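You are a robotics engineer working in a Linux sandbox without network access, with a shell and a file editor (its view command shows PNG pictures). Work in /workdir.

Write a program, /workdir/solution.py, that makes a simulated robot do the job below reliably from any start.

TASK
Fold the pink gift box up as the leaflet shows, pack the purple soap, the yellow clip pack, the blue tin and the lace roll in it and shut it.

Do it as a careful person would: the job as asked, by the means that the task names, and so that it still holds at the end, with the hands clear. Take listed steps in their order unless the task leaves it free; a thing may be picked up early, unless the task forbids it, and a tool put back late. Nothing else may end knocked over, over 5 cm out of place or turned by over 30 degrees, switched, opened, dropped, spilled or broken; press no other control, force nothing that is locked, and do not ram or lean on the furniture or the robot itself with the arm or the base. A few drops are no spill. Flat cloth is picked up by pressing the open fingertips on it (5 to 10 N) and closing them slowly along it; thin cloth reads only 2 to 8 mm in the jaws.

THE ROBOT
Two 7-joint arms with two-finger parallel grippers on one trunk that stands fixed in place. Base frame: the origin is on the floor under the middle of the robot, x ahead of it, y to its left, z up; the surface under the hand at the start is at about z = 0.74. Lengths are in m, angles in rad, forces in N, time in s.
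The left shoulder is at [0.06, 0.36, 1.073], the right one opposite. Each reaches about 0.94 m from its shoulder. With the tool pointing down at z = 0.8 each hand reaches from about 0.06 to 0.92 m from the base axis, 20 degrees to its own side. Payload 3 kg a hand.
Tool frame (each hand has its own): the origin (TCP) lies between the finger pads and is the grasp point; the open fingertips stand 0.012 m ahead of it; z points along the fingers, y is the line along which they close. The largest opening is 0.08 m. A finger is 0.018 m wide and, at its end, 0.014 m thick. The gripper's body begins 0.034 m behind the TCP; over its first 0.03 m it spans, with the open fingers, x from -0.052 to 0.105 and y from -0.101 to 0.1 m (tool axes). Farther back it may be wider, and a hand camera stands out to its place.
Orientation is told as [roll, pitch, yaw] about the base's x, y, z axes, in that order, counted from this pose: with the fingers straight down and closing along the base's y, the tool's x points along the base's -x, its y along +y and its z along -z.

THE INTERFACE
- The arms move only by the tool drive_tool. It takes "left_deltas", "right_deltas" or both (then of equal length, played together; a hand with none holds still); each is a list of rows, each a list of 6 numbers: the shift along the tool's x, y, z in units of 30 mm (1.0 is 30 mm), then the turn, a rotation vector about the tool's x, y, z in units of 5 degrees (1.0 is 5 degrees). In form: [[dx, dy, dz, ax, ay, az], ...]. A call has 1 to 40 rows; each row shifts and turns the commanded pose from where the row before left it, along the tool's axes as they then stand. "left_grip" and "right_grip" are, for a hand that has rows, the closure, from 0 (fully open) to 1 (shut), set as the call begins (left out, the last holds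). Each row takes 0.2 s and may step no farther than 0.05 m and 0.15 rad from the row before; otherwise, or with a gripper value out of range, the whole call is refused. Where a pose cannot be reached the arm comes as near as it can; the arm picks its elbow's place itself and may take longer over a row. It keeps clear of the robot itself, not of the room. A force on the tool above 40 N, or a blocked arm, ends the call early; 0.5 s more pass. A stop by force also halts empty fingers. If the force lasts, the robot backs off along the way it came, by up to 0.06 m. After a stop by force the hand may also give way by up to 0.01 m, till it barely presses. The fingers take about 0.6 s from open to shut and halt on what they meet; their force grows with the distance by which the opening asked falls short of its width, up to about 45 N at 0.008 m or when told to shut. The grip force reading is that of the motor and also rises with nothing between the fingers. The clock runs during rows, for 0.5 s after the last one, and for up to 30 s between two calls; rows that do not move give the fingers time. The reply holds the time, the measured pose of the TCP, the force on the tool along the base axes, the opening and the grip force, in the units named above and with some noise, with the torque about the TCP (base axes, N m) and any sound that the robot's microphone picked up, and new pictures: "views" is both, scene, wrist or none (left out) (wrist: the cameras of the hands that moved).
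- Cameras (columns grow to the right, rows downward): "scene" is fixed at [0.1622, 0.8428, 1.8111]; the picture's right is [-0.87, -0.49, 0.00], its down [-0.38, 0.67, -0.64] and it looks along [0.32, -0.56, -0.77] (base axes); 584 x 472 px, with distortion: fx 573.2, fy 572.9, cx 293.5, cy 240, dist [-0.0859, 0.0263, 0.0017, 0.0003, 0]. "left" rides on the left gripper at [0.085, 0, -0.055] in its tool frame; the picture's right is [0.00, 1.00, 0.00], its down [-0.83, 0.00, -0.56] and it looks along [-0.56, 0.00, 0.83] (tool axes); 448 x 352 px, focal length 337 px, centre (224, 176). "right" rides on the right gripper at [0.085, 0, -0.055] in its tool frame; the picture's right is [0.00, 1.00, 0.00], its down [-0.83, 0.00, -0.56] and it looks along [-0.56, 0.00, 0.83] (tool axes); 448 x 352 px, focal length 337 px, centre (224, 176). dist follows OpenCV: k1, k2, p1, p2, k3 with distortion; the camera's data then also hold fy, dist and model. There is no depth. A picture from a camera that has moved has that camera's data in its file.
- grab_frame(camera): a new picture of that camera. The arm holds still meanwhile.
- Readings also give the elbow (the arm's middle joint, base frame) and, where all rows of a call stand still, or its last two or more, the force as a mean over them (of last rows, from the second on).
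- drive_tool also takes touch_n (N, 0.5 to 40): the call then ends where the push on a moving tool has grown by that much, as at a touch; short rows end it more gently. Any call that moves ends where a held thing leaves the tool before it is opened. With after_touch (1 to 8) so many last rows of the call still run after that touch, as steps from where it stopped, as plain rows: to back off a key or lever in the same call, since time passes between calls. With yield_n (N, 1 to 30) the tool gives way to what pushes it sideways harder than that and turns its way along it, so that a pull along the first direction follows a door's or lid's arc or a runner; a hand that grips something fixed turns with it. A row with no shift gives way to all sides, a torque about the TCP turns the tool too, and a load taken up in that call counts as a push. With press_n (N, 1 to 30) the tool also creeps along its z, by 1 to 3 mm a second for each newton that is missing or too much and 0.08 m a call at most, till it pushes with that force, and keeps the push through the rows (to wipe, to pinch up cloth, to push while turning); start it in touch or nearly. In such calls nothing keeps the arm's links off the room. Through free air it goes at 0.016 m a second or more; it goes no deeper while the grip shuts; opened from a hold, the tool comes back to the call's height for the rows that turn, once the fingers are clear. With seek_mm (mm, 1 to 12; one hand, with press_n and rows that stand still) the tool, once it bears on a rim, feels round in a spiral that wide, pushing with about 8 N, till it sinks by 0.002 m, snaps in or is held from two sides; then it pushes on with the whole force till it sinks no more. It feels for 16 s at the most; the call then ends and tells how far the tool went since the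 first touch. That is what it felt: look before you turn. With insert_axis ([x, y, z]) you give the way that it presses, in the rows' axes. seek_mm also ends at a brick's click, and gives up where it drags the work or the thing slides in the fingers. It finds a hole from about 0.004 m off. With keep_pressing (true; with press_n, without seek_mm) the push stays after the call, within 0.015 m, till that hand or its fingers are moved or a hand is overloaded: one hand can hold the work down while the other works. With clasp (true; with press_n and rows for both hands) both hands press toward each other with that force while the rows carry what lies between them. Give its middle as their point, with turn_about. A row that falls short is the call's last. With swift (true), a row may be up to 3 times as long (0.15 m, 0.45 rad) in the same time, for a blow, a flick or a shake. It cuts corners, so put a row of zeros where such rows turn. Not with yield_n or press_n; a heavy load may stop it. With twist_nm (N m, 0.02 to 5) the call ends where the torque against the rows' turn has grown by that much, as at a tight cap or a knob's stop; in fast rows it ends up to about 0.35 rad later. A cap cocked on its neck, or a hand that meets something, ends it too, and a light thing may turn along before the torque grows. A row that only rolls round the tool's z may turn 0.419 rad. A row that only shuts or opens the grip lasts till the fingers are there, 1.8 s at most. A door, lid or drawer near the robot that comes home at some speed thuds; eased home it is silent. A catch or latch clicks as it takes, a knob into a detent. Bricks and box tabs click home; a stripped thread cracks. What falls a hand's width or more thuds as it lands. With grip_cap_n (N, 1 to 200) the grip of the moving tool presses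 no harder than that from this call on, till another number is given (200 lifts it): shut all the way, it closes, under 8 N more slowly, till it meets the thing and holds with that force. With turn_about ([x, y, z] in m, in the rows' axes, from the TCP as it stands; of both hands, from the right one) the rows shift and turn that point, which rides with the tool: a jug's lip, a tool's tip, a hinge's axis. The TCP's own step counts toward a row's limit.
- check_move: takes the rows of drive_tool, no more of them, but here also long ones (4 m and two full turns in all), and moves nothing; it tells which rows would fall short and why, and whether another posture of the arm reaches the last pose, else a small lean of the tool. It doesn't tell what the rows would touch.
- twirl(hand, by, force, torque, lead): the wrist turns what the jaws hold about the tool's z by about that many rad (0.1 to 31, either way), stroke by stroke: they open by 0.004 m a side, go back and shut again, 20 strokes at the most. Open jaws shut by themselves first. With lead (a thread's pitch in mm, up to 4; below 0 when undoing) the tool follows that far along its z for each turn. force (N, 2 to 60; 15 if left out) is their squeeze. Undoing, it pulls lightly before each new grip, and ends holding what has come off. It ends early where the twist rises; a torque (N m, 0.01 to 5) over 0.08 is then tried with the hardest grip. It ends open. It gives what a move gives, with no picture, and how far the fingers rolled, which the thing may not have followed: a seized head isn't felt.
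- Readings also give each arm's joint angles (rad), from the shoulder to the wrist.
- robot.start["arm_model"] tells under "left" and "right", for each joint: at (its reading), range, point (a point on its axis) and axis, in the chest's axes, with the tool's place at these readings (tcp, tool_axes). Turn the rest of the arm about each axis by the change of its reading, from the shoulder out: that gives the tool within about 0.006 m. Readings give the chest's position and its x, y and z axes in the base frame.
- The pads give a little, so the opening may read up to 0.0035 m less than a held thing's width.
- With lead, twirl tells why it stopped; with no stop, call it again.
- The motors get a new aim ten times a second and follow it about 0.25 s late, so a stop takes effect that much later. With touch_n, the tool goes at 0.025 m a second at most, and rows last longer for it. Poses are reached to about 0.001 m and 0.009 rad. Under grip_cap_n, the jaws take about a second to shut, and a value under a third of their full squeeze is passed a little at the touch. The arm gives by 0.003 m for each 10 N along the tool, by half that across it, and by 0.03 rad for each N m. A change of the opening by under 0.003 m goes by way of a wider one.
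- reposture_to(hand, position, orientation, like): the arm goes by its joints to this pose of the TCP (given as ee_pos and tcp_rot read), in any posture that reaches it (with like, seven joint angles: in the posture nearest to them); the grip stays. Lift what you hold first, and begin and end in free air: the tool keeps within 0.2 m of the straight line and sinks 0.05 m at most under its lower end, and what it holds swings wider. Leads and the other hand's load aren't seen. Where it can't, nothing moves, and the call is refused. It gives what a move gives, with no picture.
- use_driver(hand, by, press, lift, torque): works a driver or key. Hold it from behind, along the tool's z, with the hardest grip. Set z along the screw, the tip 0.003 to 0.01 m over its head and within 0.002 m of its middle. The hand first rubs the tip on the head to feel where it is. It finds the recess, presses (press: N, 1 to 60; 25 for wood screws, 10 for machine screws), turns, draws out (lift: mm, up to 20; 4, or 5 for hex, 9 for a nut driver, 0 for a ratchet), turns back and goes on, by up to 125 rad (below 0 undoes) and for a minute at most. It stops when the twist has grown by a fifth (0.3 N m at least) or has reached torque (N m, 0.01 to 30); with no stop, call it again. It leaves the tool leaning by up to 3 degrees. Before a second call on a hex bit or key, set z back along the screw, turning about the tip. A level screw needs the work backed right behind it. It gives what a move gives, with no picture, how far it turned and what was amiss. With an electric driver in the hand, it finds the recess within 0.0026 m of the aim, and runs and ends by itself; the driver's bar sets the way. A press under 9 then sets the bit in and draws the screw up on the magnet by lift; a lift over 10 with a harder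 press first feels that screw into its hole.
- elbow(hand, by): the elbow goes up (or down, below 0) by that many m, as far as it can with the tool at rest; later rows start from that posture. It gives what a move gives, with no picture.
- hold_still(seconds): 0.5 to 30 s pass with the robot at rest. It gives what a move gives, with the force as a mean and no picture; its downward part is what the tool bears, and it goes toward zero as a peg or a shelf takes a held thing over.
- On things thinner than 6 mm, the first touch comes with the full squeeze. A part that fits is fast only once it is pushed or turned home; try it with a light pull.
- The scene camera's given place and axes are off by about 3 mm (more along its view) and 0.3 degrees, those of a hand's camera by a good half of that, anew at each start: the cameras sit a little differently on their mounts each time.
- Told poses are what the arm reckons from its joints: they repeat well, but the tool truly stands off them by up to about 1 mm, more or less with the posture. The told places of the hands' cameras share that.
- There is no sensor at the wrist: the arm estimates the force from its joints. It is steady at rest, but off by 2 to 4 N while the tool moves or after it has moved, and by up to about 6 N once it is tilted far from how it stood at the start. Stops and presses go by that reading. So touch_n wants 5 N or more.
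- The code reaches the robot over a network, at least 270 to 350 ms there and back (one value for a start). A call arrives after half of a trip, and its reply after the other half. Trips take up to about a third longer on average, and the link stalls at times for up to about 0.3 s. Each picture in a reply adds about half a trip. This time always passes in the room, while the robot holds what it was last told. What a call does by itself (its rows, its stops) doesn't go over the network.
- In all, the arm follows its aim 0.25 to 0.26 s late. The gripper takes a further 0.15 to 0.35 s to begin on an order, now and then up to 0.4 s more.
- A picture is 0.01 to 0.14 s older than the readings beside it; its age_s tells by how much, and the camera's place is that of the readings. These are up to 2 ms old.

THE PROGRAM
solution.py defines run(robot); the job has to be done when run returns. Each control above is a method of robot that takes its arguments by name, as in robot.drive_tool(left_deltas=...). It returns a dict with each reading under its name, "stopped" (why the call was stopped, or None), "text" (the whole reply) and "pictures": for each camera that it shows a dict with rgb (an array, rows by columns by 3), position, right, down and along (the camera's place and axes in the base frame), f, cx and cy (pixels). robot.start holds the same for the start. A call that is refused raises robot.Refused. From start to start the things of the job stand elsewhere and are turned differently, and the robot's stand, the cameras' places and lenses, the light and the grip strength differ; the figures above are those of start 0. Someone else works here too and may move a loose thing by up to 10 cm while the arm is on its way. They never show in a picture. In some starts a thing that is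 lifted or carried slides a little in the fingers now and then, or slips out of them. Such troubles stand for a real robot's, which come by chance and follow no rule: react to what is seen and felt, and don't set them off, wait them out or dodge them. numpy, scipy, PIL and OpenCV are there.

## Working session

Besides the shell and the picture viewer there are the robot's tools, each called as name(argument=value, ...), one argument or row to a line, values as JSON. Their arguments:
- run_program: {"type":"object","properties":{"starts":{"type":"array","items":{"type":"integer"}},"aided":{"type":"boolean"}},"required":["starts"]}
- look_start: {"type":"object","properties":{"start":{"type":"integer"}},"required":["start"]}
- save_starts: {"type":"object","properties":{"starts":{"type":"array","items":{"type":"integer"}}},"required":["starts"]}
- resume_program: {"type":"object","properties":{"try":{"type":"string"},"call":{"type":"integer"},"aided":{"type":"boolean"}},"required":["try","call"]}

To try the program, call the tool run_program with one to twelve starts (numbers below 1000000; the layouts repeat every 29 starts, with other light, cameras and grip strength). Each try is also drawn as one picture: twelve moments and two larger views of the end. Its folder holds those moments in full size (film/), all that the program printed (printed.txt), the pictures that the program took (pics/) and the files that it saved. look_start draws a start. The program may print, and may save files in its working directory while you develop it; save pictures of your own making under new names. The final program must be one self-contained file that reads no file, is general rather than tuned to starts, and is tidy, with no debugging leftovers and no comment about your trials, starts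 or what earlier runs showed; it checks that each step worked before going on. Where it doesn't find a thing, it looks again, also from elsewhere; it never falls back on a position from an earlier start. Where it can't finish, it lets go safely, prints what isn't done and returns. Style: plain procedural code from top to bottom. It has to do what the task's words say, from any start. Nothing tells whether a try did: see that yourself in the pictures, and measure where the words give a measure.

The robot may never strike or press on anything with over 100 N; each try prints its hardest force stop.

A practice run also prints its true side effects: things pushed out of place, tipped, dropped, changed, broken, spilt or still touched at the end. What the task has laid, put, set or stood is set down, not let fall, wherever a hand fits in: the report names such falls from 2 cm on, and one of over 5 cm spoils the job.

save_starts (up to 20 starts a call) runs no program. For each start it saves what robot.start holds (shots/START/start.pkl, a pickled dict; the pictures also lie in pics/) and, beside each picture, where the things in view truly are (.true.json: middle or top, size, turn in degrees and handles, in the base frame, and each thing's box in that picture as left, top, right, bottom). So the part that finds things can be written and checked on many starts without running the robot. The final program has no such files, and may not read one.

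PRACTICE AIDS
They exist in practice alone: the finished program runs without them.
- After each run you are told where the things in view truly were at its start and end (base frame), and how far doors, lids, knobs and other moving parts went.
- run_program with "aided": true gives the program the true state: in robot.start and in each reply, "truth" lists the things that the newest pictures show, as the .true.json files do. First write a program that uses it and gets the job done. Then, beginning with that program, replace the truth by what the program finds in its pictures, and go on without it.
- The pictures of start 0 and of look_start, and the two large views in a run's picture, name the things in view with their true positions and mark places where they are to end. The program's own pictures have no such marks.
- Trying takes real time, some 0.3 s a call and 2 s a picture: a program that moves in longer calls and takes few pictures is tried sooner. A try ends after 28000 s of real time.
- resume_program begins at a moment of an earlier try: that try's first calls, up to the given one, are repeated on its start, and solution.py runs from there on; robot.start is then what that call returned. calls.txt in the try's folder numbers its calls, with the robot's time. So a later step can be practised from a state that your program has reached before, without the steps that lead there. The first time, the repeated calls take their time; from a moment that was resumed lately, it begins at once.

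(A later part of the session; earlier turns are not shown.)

View /workdir/tmp/m0.png

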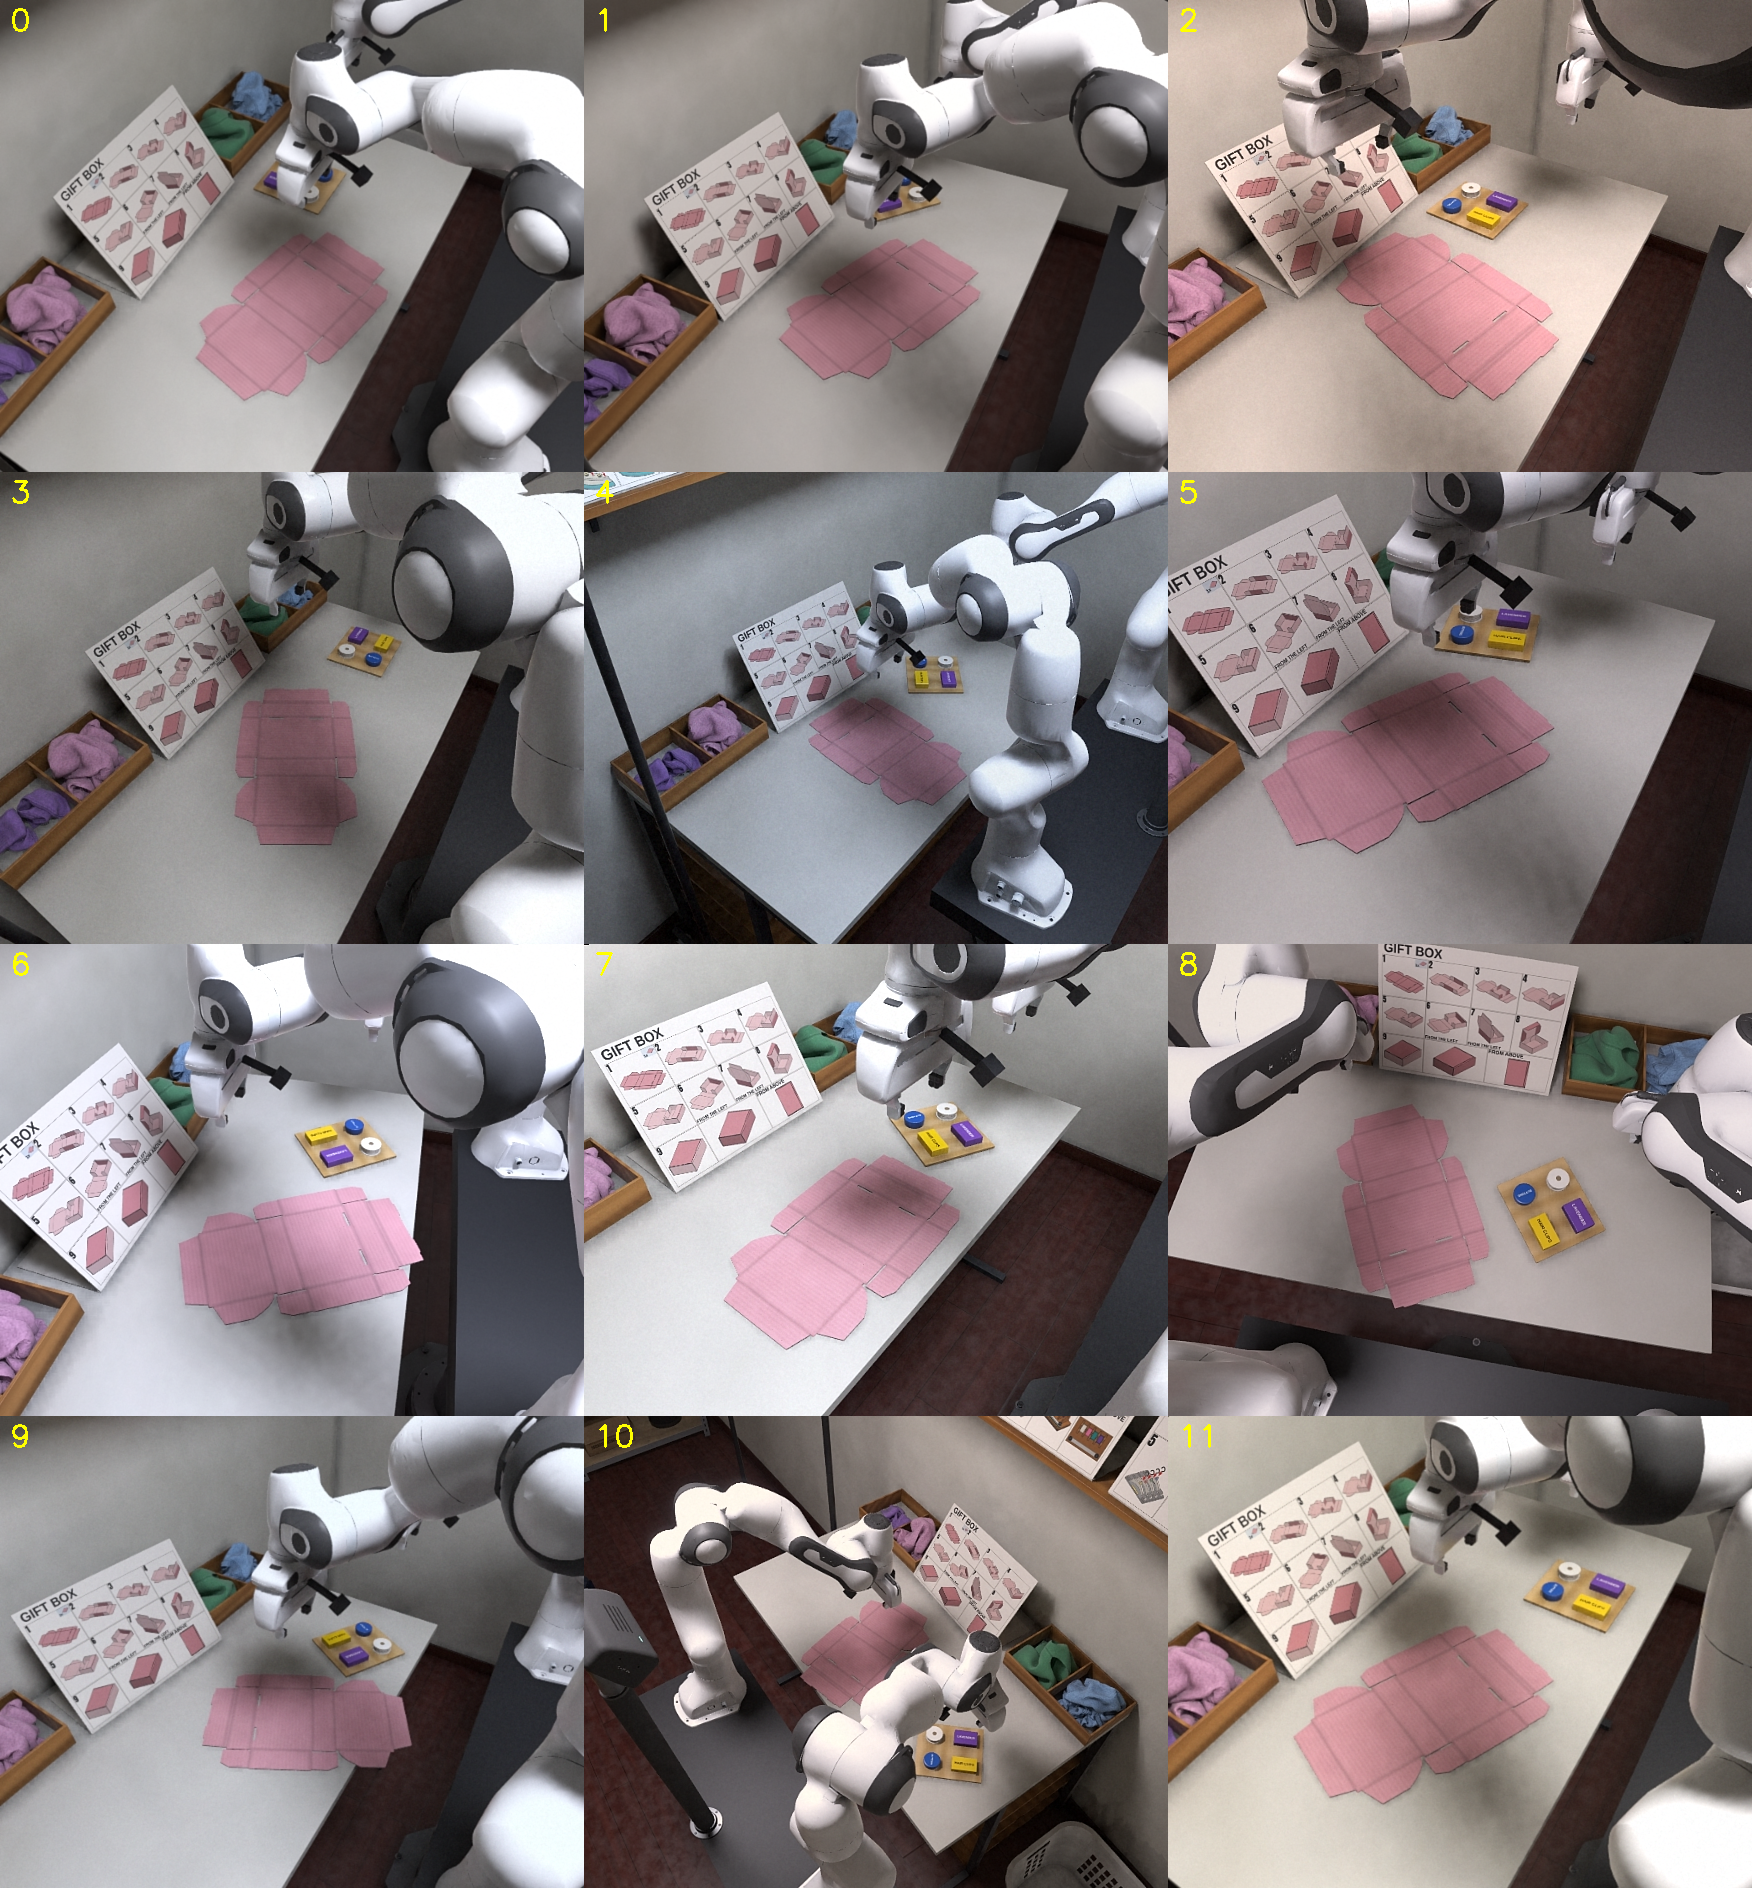

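View /workdir/tmp/z.png

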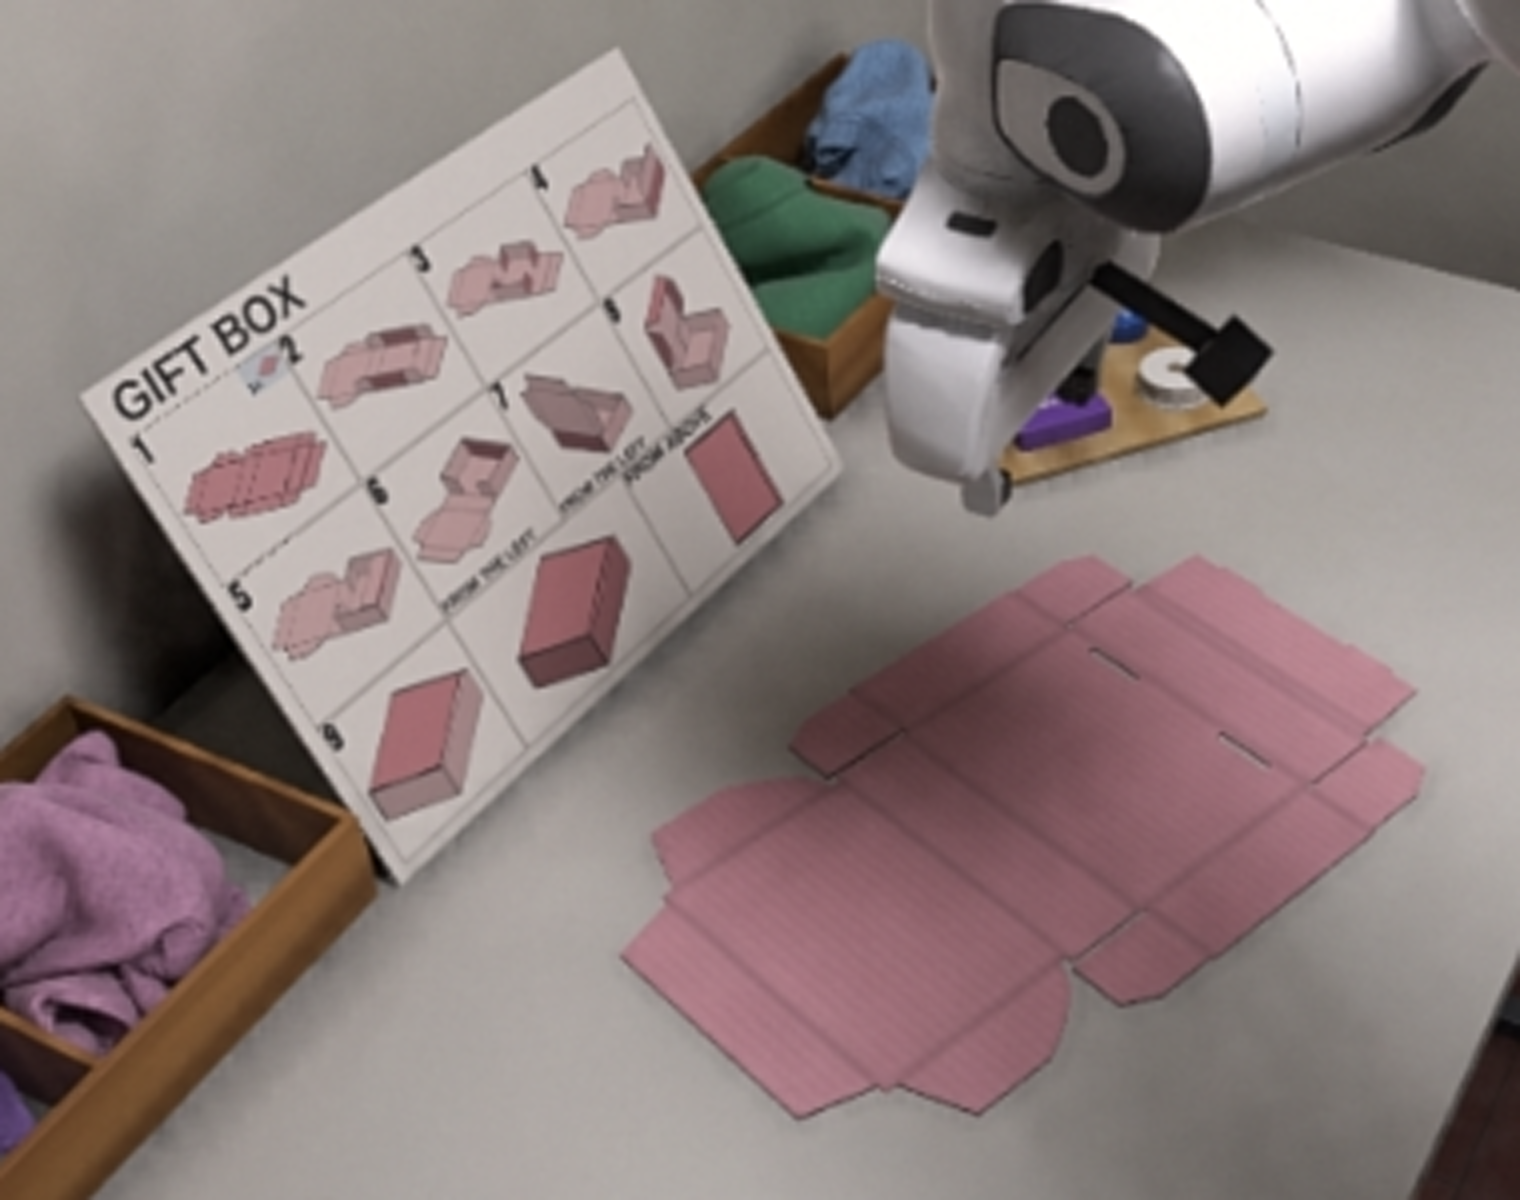

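```bash
cd /workdir; cat > tmp/geo.py <<'E'
import json, numpy as np, collections
P=collections.defaultdict(list)
for i in range(29):
    T={}
    for n in ['scene','left','right']:
        for t in json.load(open(f'shots/{i}/pics/000_{n}.true.json'))['things']: T[t['name']]=t
    b=T['pink gift box']; c=np.array(b['centre']); a=np.radians(b['yaw'])
    R=np.array([[np.cos(a),-np.sin(a),0],[np.sin(a),np.cos(a),0],[0,0,1]])
    for k,t in T.items():
        if 'pivot' in t:
            P[k].append(np.r_[R.T@(np.array(t['centre'])-c),R.T@(np.array(t['pivot'])-c),R.T@np.array(t['axis']), R.T@(np.array(t.get('handles',[c])[0])-c), t['shut_open']])
        elif k not in ('pink gift box',):
            P[k].append(np.r_[t.get('size')])
    print(i,b['centre'][2], [ (k,t['size']) for k,t in T.items() if 'inside' in k]) if i<3 else None
np.set_printoptions(precision=4,suppress=True,linewidth=200)
for k,v in P.items():
    v=np.array(v); print(k,len(v)); print('   ',np.median(v,0)); print('   sd',v.std(0))
E
python3 tmp/geo.py; python3 - <<'E'
import cv2, numpy as np
ims=[cv2.imread(f'/workdir/shots/{i}/pics/000_scene.png') for i in range(12,29)]
for i,im in enumerate(ims): cv2.putText(im,str(i+12),(10,30),0,1,(0,255,255),2)
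ims=[cv2.resize(im,(438,354),interpolation=cv2.INTER_AREA) for im in ims]
ims+= [ims[0]*0]*3
M=np.vstack([np.hstack(ims[r*4:r*4+4]) for r in range(5)])
cv2.imwrite('/workdir/tmp/m0.png',M)
E
```

```text
0 0.741 [('pink gift box inside', [0.156, 0.096])]
1 0.741 [('pink gift box inside', [0.156, 0.096])]
2 0.741 [('pink gift box inside', [0.156, 0.096])]
purple soap 29
    [0.044 0.066 0.018]
   sd [0. 0. 0.]
pink gift box inside 29
    [0.156 0.096]
   sd [0. 0.]
yellow clip pack 29
    [0.04  0.07  0.017]
   sd [0. 0. 0.]
blue tin 29
    [0.048 0.048 0.018]
   sd [0. 0. 0.]
lace roll 29
    [0.048 0.048 0.018]
   sd [0. 0. 0.]
pink gift box front wall 22
    [-0.0002 -0.0914  0.     -0.     -0.0667  0.     -0.9999  0.0011  0.      0.      0.      0.     90.      0.    ]
   sd [0.0005 0.0003 0.     0.0005 0.0004 0.     0.0032 0.006  0.     0.     0.     0.     0.     0.    ]
board of goods 21
    [0.17  0.19  0.008]
   sd [0. 0. 0.]
pink gift box wall top 19
    [-0.0002 -0.1191  0.     -0.     -0.1157  0.     -1.      0.001   0.      0.      0.      0.     90.      0.    ]
   sd [0.0007 0.0004 0.     0.0007 0.0004 0.     0.0033 0.006  0.     0.     0.     0.     0.     0.    ]
pink gift box right side 22
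    [ 0.1163 -0.      0.      0.0914 -0.0003  0.     -0.0013 -1.0003  0.      0.      0.      0.     90.      0.    ]
   sd [0.0004 0.0008 0.     0.0004 0.0007 0.     0.0062 0.003  0.     0.     0.     0.     0.     0.    ]
pink gift box back wall 28
    [ 0.0001  0.0912  0.      0.0001  0.0666  0.      1.0002 -0.0017  0.      0.      0.      0.     90.      0.    ]
   sd [0.0005 0.0003 0.     0.0005 0.0004 0.     0.0034 0.0058 0.     0.     0.     0.     0.     0.    ]
pink gift box right front ear 11
    [ 0.1158 -0.0926  0.      0.1167 -0.063   0.     -1.0002  0.001   0.      0.1117 -0.1154  0.     90.      0.    ]
   sd [0.0004 0.0005 0.     0.0006 0.0007 0.     0.0029 0.0053 0.     0.0007 0.0006 0.     0.     0.    ]
pink gift box inner wall 13
    [-0.0002 -0.1467  0.     -0.0001 -0.1222  0.     -0.9993 -0.0001  0.      0.0003 -0.1627  0.     90.      0.    ]
   sd [0.0007 0.0003 0.     0.0007 0.0003 0.     0.003  0.0063 0.     0.001  0.0004 0.     0.     0.    ]
pink gift box left side 28
    [-0.1163 -0.      0.     -0.0916  0.0001  0.      0.0015  1.0001  0.      0.      0.      0.     90.      0.    ]
   sd [0.0004 0.0006 0.     0.0003 0.0005 0.     0.0057 0.0034 0.     0.     0.     0.     0.     0.    ]
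pink gift box right back ear 21
    [ 0.1161  0.0901  0.      0.1168  0.0628  0.      1.0002 -0.0017  0.      0.1119  0.1113  0.     90.      0.    ]
   sd [0.0006 0.0008 0.     0.0005 0.0008 0.     0.0036 0.0057 0.     0.0007 0.0007 0.     0.     0.    ]
pink gift box left front ear 17
    [-0.1161 -0.0922  0.     -0.1169 -0.063   0.     -1.0004  0.0013  0.     -0.1062 -0.1151  0.     90.      0.    ]
   sd [0.0005 0.0007 0.     0.0004 0.0007 0.     0.0036 0.0058 0.     0.0006 0.0007 0.     0.     0.    ]
pink gift box left back ear 25
    [-0.1159  0.091   0.     -0.1169  0.0633  0.      1.     -0.0017  0.     -0.1062  0.1117  0.     90.      0.    ]
   sd [0.0006 0.0006 0.     0.0006 0.0006 0.     0.0033 0.006  0.     0.0007 0.0006 0.     0.     0.    ]
pink gift box lid 21
    [ 0.0004  0.177   0.      0.      0.1155  0.      1.0002 -0.0031  0.      0.      0.      0.     90.      0.    ]
   sd [0.0008 0.0005 0.     0.0006 0.0003 0.     0.0035 0.0055 0.     0.     0.     0.     0.     0.    ]
pink gift box left lid wing 17
    [-0.1048  0.1802  0.     -0.0868  0.1778  0.      0.0031  1.0002  0.     -0.1194  0.1918  0.     90.      0.    ]
   sd [0.0007 0.0004 0.     0.0006 0.0005 0.     0.0041 0.0035 0.     0.0007 0.0005 0.     0.     0.    ]
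pink gift box right lid wing 12
    [ 0.1057  0.1795  0.      0.0876  0.1769  0.     -0.003  -1.0002  0.      0.1206  0.1909  0.     90.      0.    ]
   sd [0.0009 0.0007 0.     0.0008 0.0006 0.     0.0053 0.0035 0.     0.0008 0.0008 0.     0.     0.    ]
pink gift box lid flap 10
    [ 0.0005  0.2587  0.      0.0007  0.2384  0.      1.0007 -0.0023  0.      0.0008  0.2716  0.     90.      0.    ]
   sd [0.0009 0.0003 0.     0.0009 0.0004 0.     0.0031 0.0041 0.     0.0008 0.0006 0.     0.     0.    ]
box leaflet 3
    [0.42  0.193 0.265]
   sd [0. 0. 0.]
```

View /workdir/tmp/m0.png

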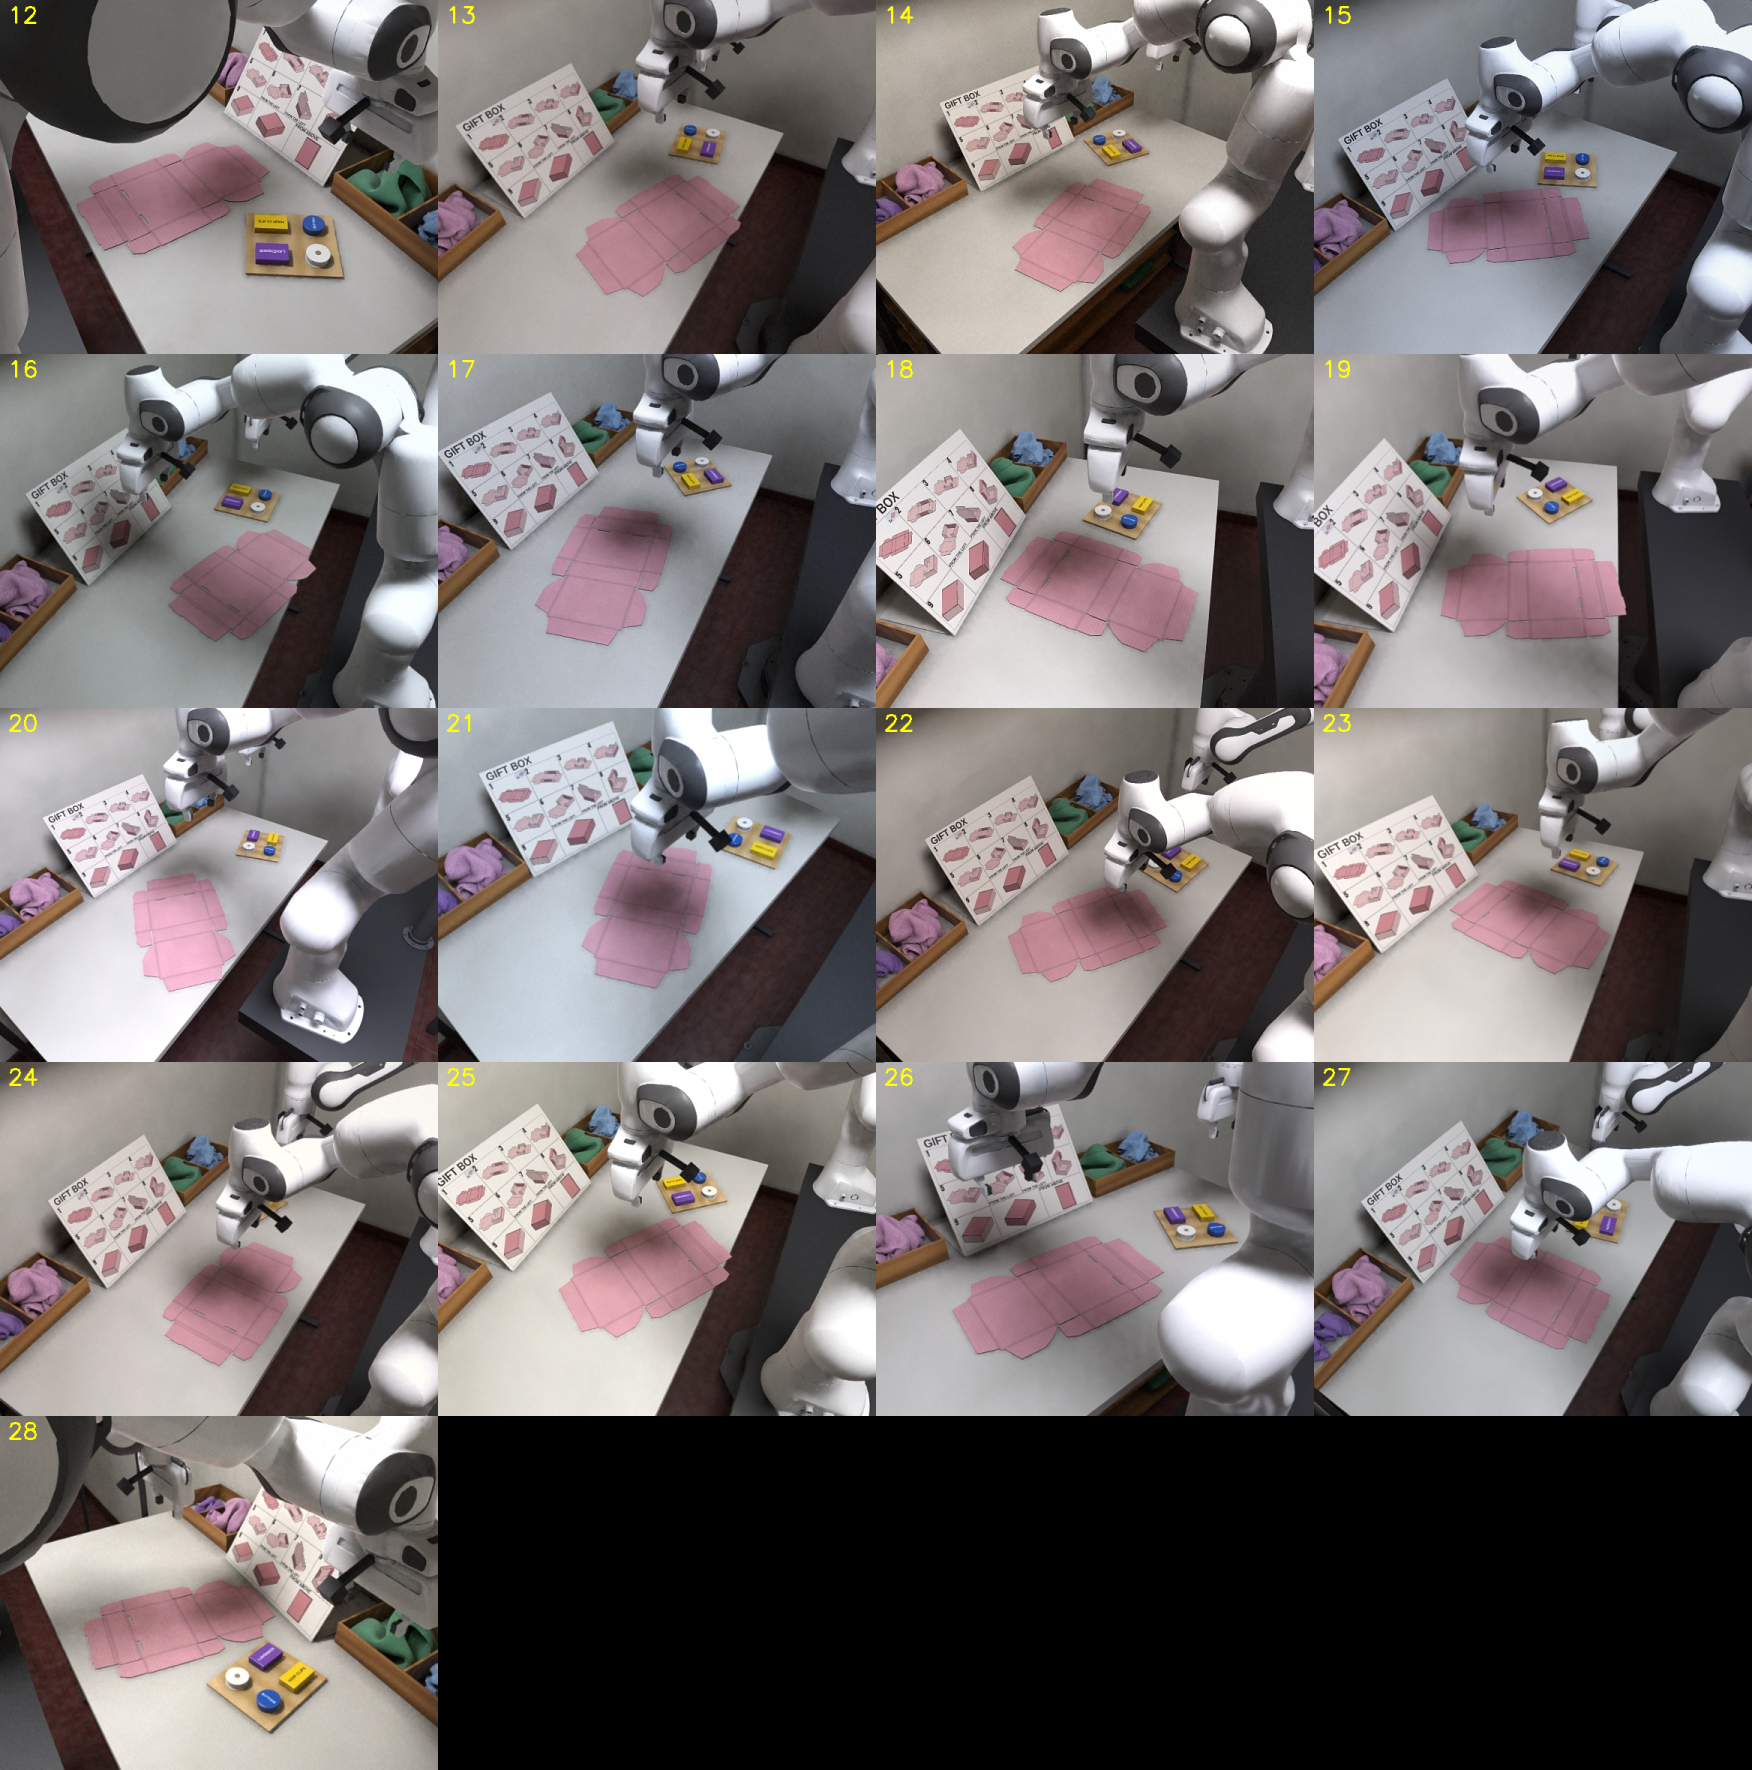

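```bash
cd /workdir; grep -l leaflet shots/*/pics/*.true.json | head; python3 - <<'E'
import json,glob
for f in glob.glob('/workdir/shots/*/pics/000_scene.true.json'):
    for t in json.load(open(f))['things']:
        if 'leaflet' in t['name']: print(f,t)
E
cat > lib0.py <<'E'
import numpy as np, cv2, pickle
from scipy.spatial.transform import Rotation as Rot
R0=np.diag([-1.,1.,-1.])
def pose(r,h):
    return np.array(r[h+'_ee_pos']), Rot.from_euler('xyz',r[h+'_tcp_rot']).as_matrix()@R0
def rows_between(p,R,q,Q,step=0.04,turn=0.13,n=None):
    rv=Rot.from_matrix(R.T@Q).as_rotvec()
    if n is None: n=max(1,int(np.ceil(max(np.linalg.norm(q-p)/step,np.linalg.norm(rv)/turn))))
    out=[];Rk=R
    dR=Rot.from_rotvec(rv/n).as_matrix()
    for k in range(n):
        out.append(list(Rk.T@(q-p)/n/0.03)+list(np.degrees(rv/n)/5)); Rk=Rk@dR
    return out
def rpy(r,p,y): return Rot.from_euler('xyz',[r,p,y],degrees=True).as_matrix()@R0
E
cat lib0.py > solution.py; cat >> solution.py <<'E'
def run(robot):
    r=robot.start
    def go(h,q,Q,**k):
        nonlocal r
        p,R=pose(r,h)
        r=robot.drive_tool(**{h+'_deltas':rows_between(p,R,np.array(q),Q)},**k)
        print(r['text'])
        return r
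    pics=[]
    for (x,y,z) in [(0.66,0.18,1.12),(0.74,0.27,1.06),(0.74,0.17,1.06),(0.74,0.07,1.06),(0.70,0.27,0.98),(0.70,0.17,0.98),(0.70,0.07,0.98)]:
        go('left',(x,y,z),rpy(0,-15,0),views='wrist'); pics.append(r['pictures']['left'])
    for (x,y,z) in [(0.5,0.25,1.2),(0.48,0.05,0.95),(0.5,0.18,0.95),(0.52,0.3,0.95),(0.54,0.42,0.95),(0.58,0.05,0.95),(0.6,0.18,0.95),(0.62,0.3,0.95),(0.64,0.42,0.95)]:
        go('left',(x,y,z),rpy(0,34,0),views='wrist'); pics.append(r['pictures']['left'])
    pickle.dump(pics,open('pics.pkl','wb'))
E
```

```text
shots/16/pics/000_left.true.json
shots/16/pics/000_right.true.json
shots/16/pics/000_scene.true.json
shots/3/pics/000_left.true.json
shots/3/pics/000_right.true.json
shots/3/pics/000_scene.true.json
shots/6/pics/000_left.true.json
shots/6/pics/000_right.true.json
shots/6/pics/000_scene.true.json
/workdir/shots/3/pics/000_scene.true.json {'name': 'box leaflet', 'centre': [0.869, 0.104, 0.873], 'size': [0.42, 0.193, 0.265], 'yaw': -88.0, 'tilt': 0, 'foot_top_z': [0.74, 1.005], 'box': [84, 94, 266, 290]}
/workdir/shots/6/pics/000_scene.true.json {'name': 'box leaflet', 'centre': [0.873, 0.019, 0.873], 'size': [0.42, 0.193, 0.265], 'yaw': -93.0, 'tilt': 0, 'foot_top_z': [0.74, 1.005], 'box': [-9, 97, 200, 350]}
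/workdir/shots/16/pics/000_scene.true.json {'name': 'box leaflet', 'centre': [0.905, 0.138, 0.873], 'size': [0.42, 0.193, 0.265], 'yaw': -94.0, 'tilt': 0, 'foot_top_z': [0.74, 1.005], 'box': [33, 98, 229, 311]}
```

run_program(
  starts=[0],
  aided=true,
)

```text
start 0: the program ran to its end; ended at 32 s after 16 calls; force stops 0; side effects: none; picture: runs/004_start0/film.png
truly, at the start (base frame, m): pink gift box middle [0.49, 0.182, 0.741], turned -12.0 degrees; purple soap middle [0.723, -0.079, 0.757], turned -89.0 degrees; pink gift box inside top [0.49, 0.184, 0.743], turned -12.0 degrees; yellow clip pack middle [0.725, -0.163, 0.756], turned -89.0 degrees; blue tin middle [0.634, -0.165, 0.757], turned -89.0 degrees; lace roll middle [0.632, -0.081, 0.757], turned -89.0 degrees; pink gift box front wall middle [0.47, 0.093, 0.741], turned to -0.0 degrees (shut 90.0, open 0.0); board of goods middle [0.681, -0.122, 0.744], turned -89.0 degrees; pink gift box wall top middle [0.464, 0.065, 0.741], turned to -0.0 degrees (shut 90.0, open 0.0); pink gift box right side middle [0.603, 0.158, 0.741], turned to 0.0 degrees (shut 90.0, open 0.0); pink gift box back wall middle [0.509, 0.271, 0.741], turned to -0.0 degrees (shut 90.0, open 0.0); pink gift box right front ear middle [0.584, 0.067, 0.741], turned to -0.0 degrees (shut 90.0, open 0.0); pink gift box inner wall middle [0.459, 0.039, 0.741], turned to -0.0 degrees (shut 90.0, open 0.0); pink gift box left side middle [0.376, 0.206, 0.741], turned to 0.0 degrees (shut 90.0, open 0.0); pink gift box right back ear middle [0.622, 0.246, 0.741], turned to 0.0 degrees (shut 90.0, open 0.0); pink gift box left front ear middle [0.357, 0.116, 0.741], turned to -0.0 degrees (shut 90.0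, open 0.0)
truly, at the end (base frame, m): pink gift box middle [0.49, 0.182, 0.741], turned -12.0 degrees; purple soap middle [0.723, -0.079, 0.757], turned -89.0 degrees; pink gift box inside top [0.49, 0.184, 0.743], turned -12.0 degrees; yellow clip pack middle [0.725, -0.163, 0.756], turned -89.0 degrees; blue tin middle [0.634, -0.165, 0.757], turned -89.0 degrees; lace roll middle [0.632, -0.081, 0.757], turned -89.0 degrees; pink gift box right lid wing middle [0.63, 0.336, 0.741], turned to 0.0 degrees (shut 90.0, open 0.0); pink gift box lid flap middle [0.544, 0.435, 0.741], turned to 0.0 degrees (shut 90.0, open 0.0); pink gift box lid middle [0.527, 0.355, 0.741], turned to -0.0 degrees (shut 90.0, open 0.0); pink gift box right back ear middle [0.622, 0.246, 0.741], turned to 0.0 degrees (shut 90.0, open 0.0); pink gift box back wall middle [0.509, 0.271, 0.741], turned to -0.0 degrees (shut 90.0, open 0.0); pink gift box left lid wing middle [0.424, 0.38, 0.741], turned to 0.0 degrees (shut 90.0, open 0.0); board of goods middle [0.681, -0.122, 0.744], turned -89.0 degrees; pink gift box right side middle [0.603, 0.158, 0.741], turned to 0.0 degrees (shut 90.0, open 0.0); pink gift box left back ear middle [0.395, 0.295, 0.741], turned to 0.0 degrees (shut 90.0, open 0.0); small pink lace top middle [0.951, 0.527, 0.771], its own corners (two of the hem, then the upper outer ends) [[0.967, 0.601, 0.75], [1.016, 0.435, 0.742], [0.947, 0.502, 0.741], [0.933, 0.523, 0.741]], the middle of its top edge [1.012, 0.497, 0.742], 15% lying open
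truly, parts that move: pink gift box front wall turns from 90 (shut) to 0 (open) degrees: -0 at the start, -0 to -0 on the way, -0 at the end; pink gift box wall top turns from 90 (shut) to 0 (open) degrees: -0 at the start, -0 to -0 on the way, -0 at the end; pink gift box right side turns from 90 (shut) to 0 (open) degrees: 0 at the start, 0 to 0 on the way, 0 at the end; pink gift box back wall turns from 90 (shut) to 0 (open) degrees: -0 at the start, -0 to -0 on the way, -0 at the end; pink gift box right front ear turns from 90 (shut) to 0 (open) degrees: -0 at the start, -0 to -0 on the way, -0 at the end; pink gift box inner wall turns from 90 (shut) to 0 (open) degrees: -0 at the start, -0 to -0 on the way, -0 at the end; pink gift box left side turns from 90 (shut) to 0 (open) degrees: 0 at the start, 0 to 0 on the way, 0 at the end; pink gift box right back ear turns from 90 (shut) to 0 (open) degrees: 0 at the start, 0 to 0 on the way, 0 at the end
 turn about the tool's z of: [4.712, -1.745]
chest position: [-0.0001, 0.0002, 1.073]
chest axes: [[1.0, 0.0, 0.0001], [0.0, 1.0, -0.0002], [-0.0001, 0.0002, 1.0]]
time: 27.8
left_ee_pos: [0.5999, 0.1807, 0.9494]
left_tcp_rot: [-0.007, 0.59, 0.002]
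left_wrist_force: [1.1, 0.8, 2.1]
left_ft_torque: [0.15, 0.11, 0.12]
left_opening: 0.0799
left_grasp_force: 0.1
left_joint angles: [0.241, 0.545, 0.028, 1.58, 0.141, 1.588, 0.234]
left_elbow: [0.287, 0.3021, 1.3]
right_ee_pos: [0.6221, -0.2359, 1.0403]
right_tcp_rot: [0.0, 0.0, 0.0]
right_wrist_force: [-0.6, -1.0, 0.3]
right_ft_torque: [0.04, -0.19, 0.05]
right_opening: 0.0799
right_grasp_force: 0.0
right_joint angles: [0.138, 0.112, 0.082, 2.011, -0.01, 1.021, 0.225]
right_elbow: [0.1751, -0.3371, 1.378]
left joints allow a turn about the tool's z of: [4.538, -1.92]
chest position: [0.0001, -0.0001, 1.073]
chest axes: [[1.0, 0.0, -0.0001], [0.0, 1.0, 0.0001], [0.0001, -0.0001, 1.0]]
time: 29.6
left_ee_pos: [0.6198, 0.3009, 0.9511]
left_tcp_rot: [-0.002, 0.595, -0.005]
left_wrist_force: [3.0, -0.1, -0.7]
left_ft_torque: [0.09, 0.42, -0.02]
left_opening: 0.0799
left_grasp_force: 0.1
left_joint angles: [0.12, 0.546, -0.04, 1.571, 0.065, 1.62, 0.058]
left_elbow: [0.293, 0.3351, 1.3]
right_ee_pos: [0.622, -0.2359, 1.0405]
right_tcp_rot: [0.0, 0.0, 0.0]
right_wrist_force: [-0.2, -1.4, 0.1]
right_ft_torque: [0.19, -0.2, 0.12]
right_opening: 0.0799
right_grasp_force: 0.1
right_joint angles: [0.138, 0.112, 0.082, 2.011, -0.01, 1.021, 0.225]
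right_elbow: [0.1751, -0.3371, 1.378]
left joints allow a turn about the tool's z of: [4.363, -2.094]
chest position: [-0.0001, -0.0, 1.073]
chest axes: [[1.0, 0.0, 0.0001], [0.0, 1.0, 0.0], [-0.0001, 0.0, 1.0]]
time: 31.4
left_ee_pos: [0.6398, 0.4197, 0.9506]
left_tcp_rot: [0.003, 0.599, 0.007]
left_wrist_force: [2.1, 1.3, 1.1]
left_ft_torque: [-0.07, 0.19, 0.04]
left_opening: 0.0799
left_grasp_force: 0.1
left_joint angles: [-0.002, 0.618, -0.108, 1.457, 0.002, 1.665, -0.103]
left_elbow: [0.3101, 0.369, 1.2831]
right_ee_pos: [0.622, -0.236, 1.0405]
right_tcp_rot: [0.0, 0.0, 0.0]
right_wrist_force: [0.2, -0.9, -0.1]
right_ft_torque: [0.25, -0.05, 0.09]
right_opening: 0.0799
right_grasp_force: 0.0
right_joint angles: [0.138, 0.112, 0.082, 2.011, -0.01, 1.021, 0.225]
right_elbow: [0.1751, -0.3371, 1.378]
left joints allow a turn about the tool's z of: [4.014, -2.793]
chest position: [-0.0001, -0.0002, 1.073]
chest axes: [[1.0, 0.0, 0.0001], [0.0, 1.0, 0.0002], [-0.0001, -0.0002, 1.0]]
```

```bash
cd /workdir; ls runs/004_start0 runs/004_start0/pics; cat runs/004_start0/calls.txt; python3 - <<'E'
import pickle,cv2,numpy as np
P=pickle.load(open('runs/004_start0/pics.pkl','rb'))
ims=[cv2.resize(p['rgb'][::-1,::-1,::-1],None,fx=1.5,fy=1.5,interpolation=cv2.INTER_CUBIC) for p in P[:7]]
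cv2.imwrite('tmp/m0.png',np.vstack([np.hstack(ims[1:4]),np.hstack(ims[4:7])]))
print({k:v for k,v in P[0].items() if k!='rgb'})
E
```

```text
runs/004_start0:
calls.txt
film
film.png
pics
pics.pkl
printed.txt
solution.py

runs/004_start0/pics:
000_left.json
000_left.png
000_right.json
000_right.png
000_scene.json
000_scene.png
001_left.json
001_left.png
002_left.json
002_left.png
003_left.json
003_left.png
005_left.json
005_left.png
006_left.json
006_left.png
007_left.json
007_left.png
009_left.json
009_left.png
010_left.json
010_left.png
011_left.json
011_left.png
013_left.json
013_left.png
014_left.json
014_left.png
015_left.json
015_left.png
017_left.json
017_left.png
018_left.json
018_left.png
019_left.json
019_left.png
021_left.json
021_left.png
1 1.7 s drive_tool
2 3.5 s drive_tool
3 5.1 s drive_tool
4 6.7 s drive_tool
5 8.9 s drive_tool
6 10.5 s drive_tool
7 12.1 s drive_tool
8 14.9 s drive_tool
9 17.6 s drive_tool
10 19.4 s drive_tool
11 21.4 s drive_tool
12 23.1 s drive_tool
13 26.1 s drive_tool
14 27.8 s drive_tool
15 29.6 s drive_tool
16 31.4 s drive_tool
{'position': array([0.5637, 0.1804, 1.1523]), 'right': array([ 0.0026,  1.    , -0.0025]), 'down': array([6.571e-01, 2.000e-04, 7.537e-01]), 'along': array([ 0.7537, -0.0036, -0.6571]), 'f': 337.3, 'cx': 224.0, 'cy': 176.0, 'age_s': 0.016}
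```

View /workdir/tmp/m0.png

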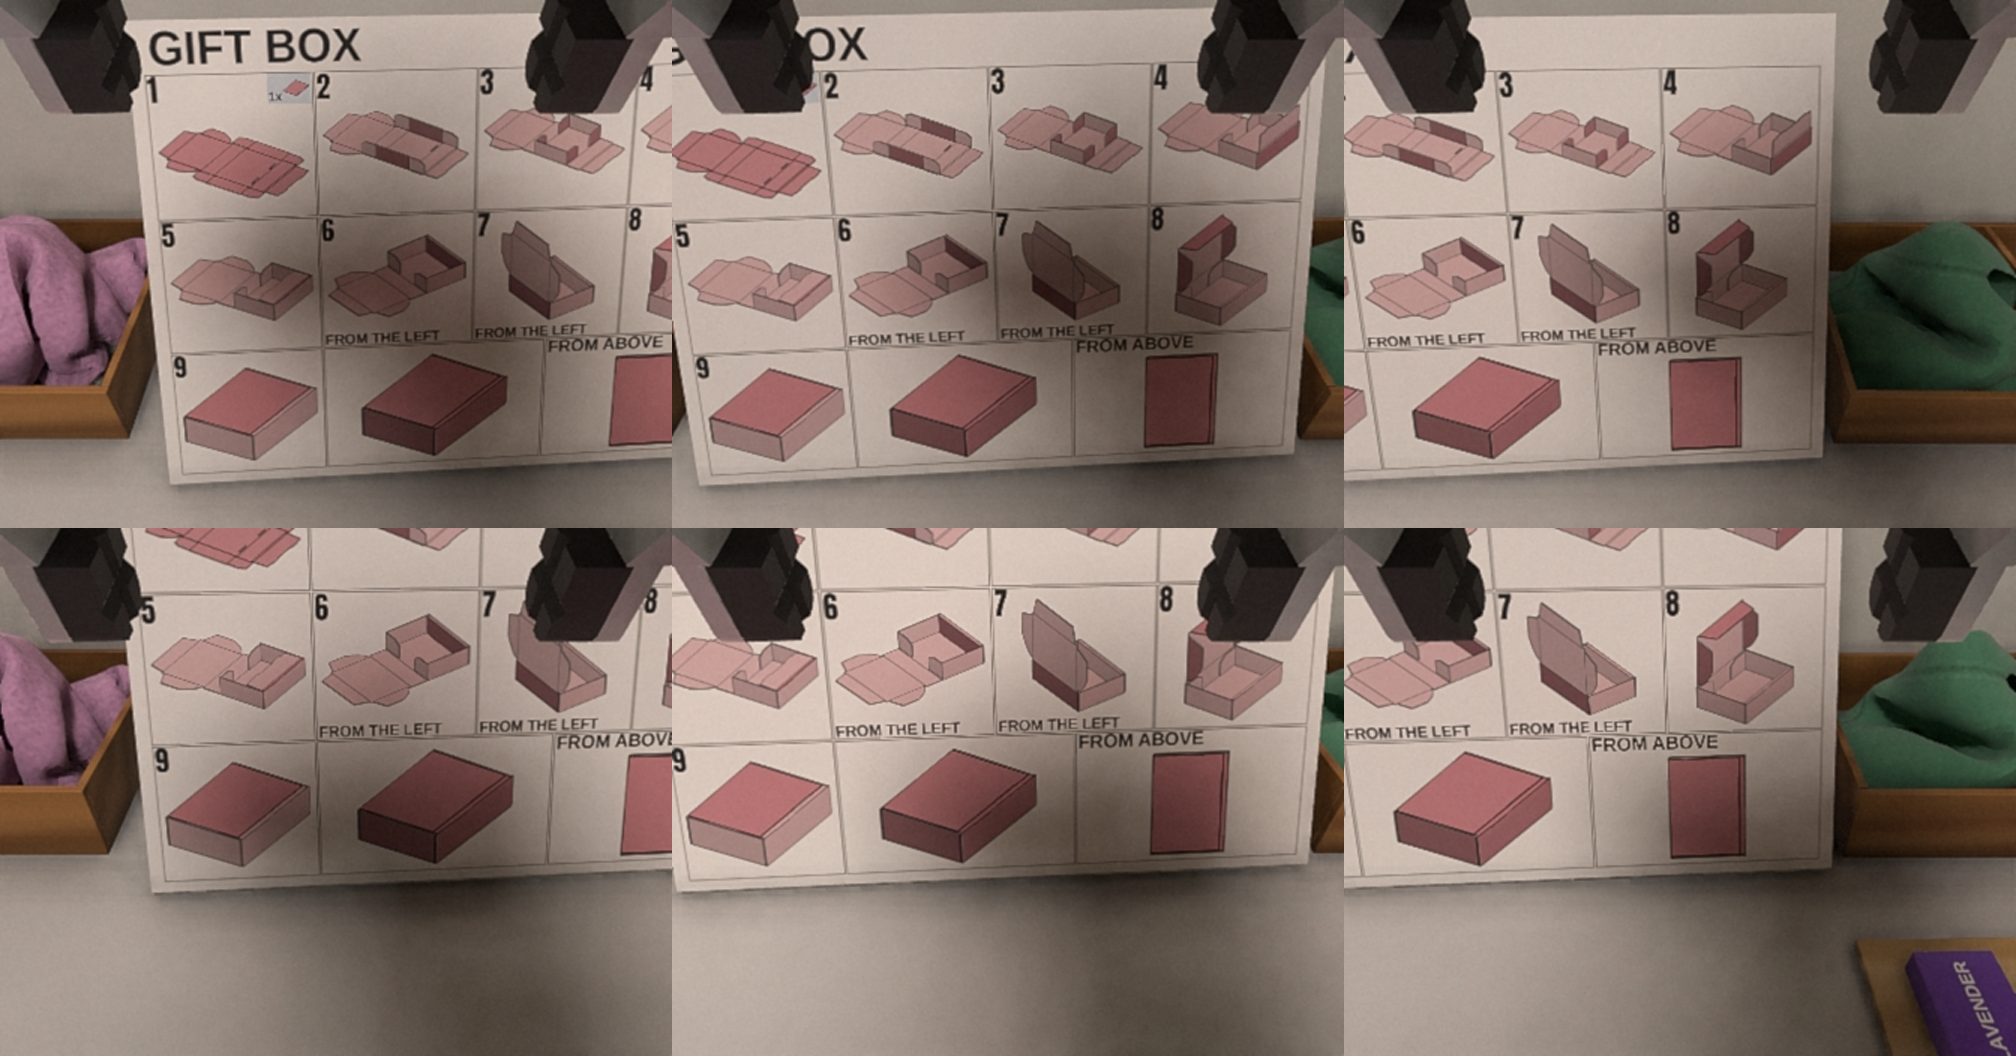

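```bash
cd /workdir; cat > tmp/ortho.py <<'E'
import pickle,cv2,numpy as np
P=pickle.load(open('runs/004_start0/pics.pkl','rb'))
def proj(c,X):
    d=X-np.array(c['position']); z=d@c['along']; return np.stack([c['cx']+c['f']*(d@c['right'])/z, c['cy']+c['f']*(d@c['down'])/z],-1)
a=np.radians(-12.0); R=np.array([[np.cos(a),-np.sin(a),0],[np.sin(a),np.cos(a),0],[0,0,1]])
s=3
v,u=np.meshgrid(np.arange(-190*s,300*s)/s/1000,np.arange(-160*s,160*s)/s/1000)
X=np.stack([u,v,0*u],-1)@R.T+np.array([0.4897,0.182,0.743])
acc=0;W=0
for c in P[8:]:
    uv=proj(c,X).astype(np.float32)
    im=cv2.remap(c['rgb'][:,:,::-1].astype(np.float32),uv[...,0],uv[...,1],cv2.INTER_CUBIC)
    ok=(uv[...,0]>2)&(uv[...,0]<445)&(uv[...,1]>2)&(uv[...,1]<262)
    w=ok*np.exp(-((uv[...,0]-224)**2+(uv[...,1]-150)**2)/60**2)
    acc=acc+im*w[...,None];W=W+w
im=np.clip(acc/(W[...,None]+1e-30)*1.3,0,255).astype(np.uint8)
for k in range(-180,300,20):
    cv2.line(im,((k+190)*s,0),((k+190)*s,12),(0,255,255)); cv2.putText(im,str(k),((k+190)*s-14,25),0,0.4,(0,255,255))
for k in range(-160,160,20):
    cv2.line(im,(0,(k+160)*s),(12,(k+160)*s),(0,255,255)); cv2.putText(im,str(k),(14,(k+160)*s+4),0,0.4,(0,255,255))
cv2.imwrite('tmp/m0.png',im)
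E
python3 tmp/ortho.py
```

```text
(no output)
```

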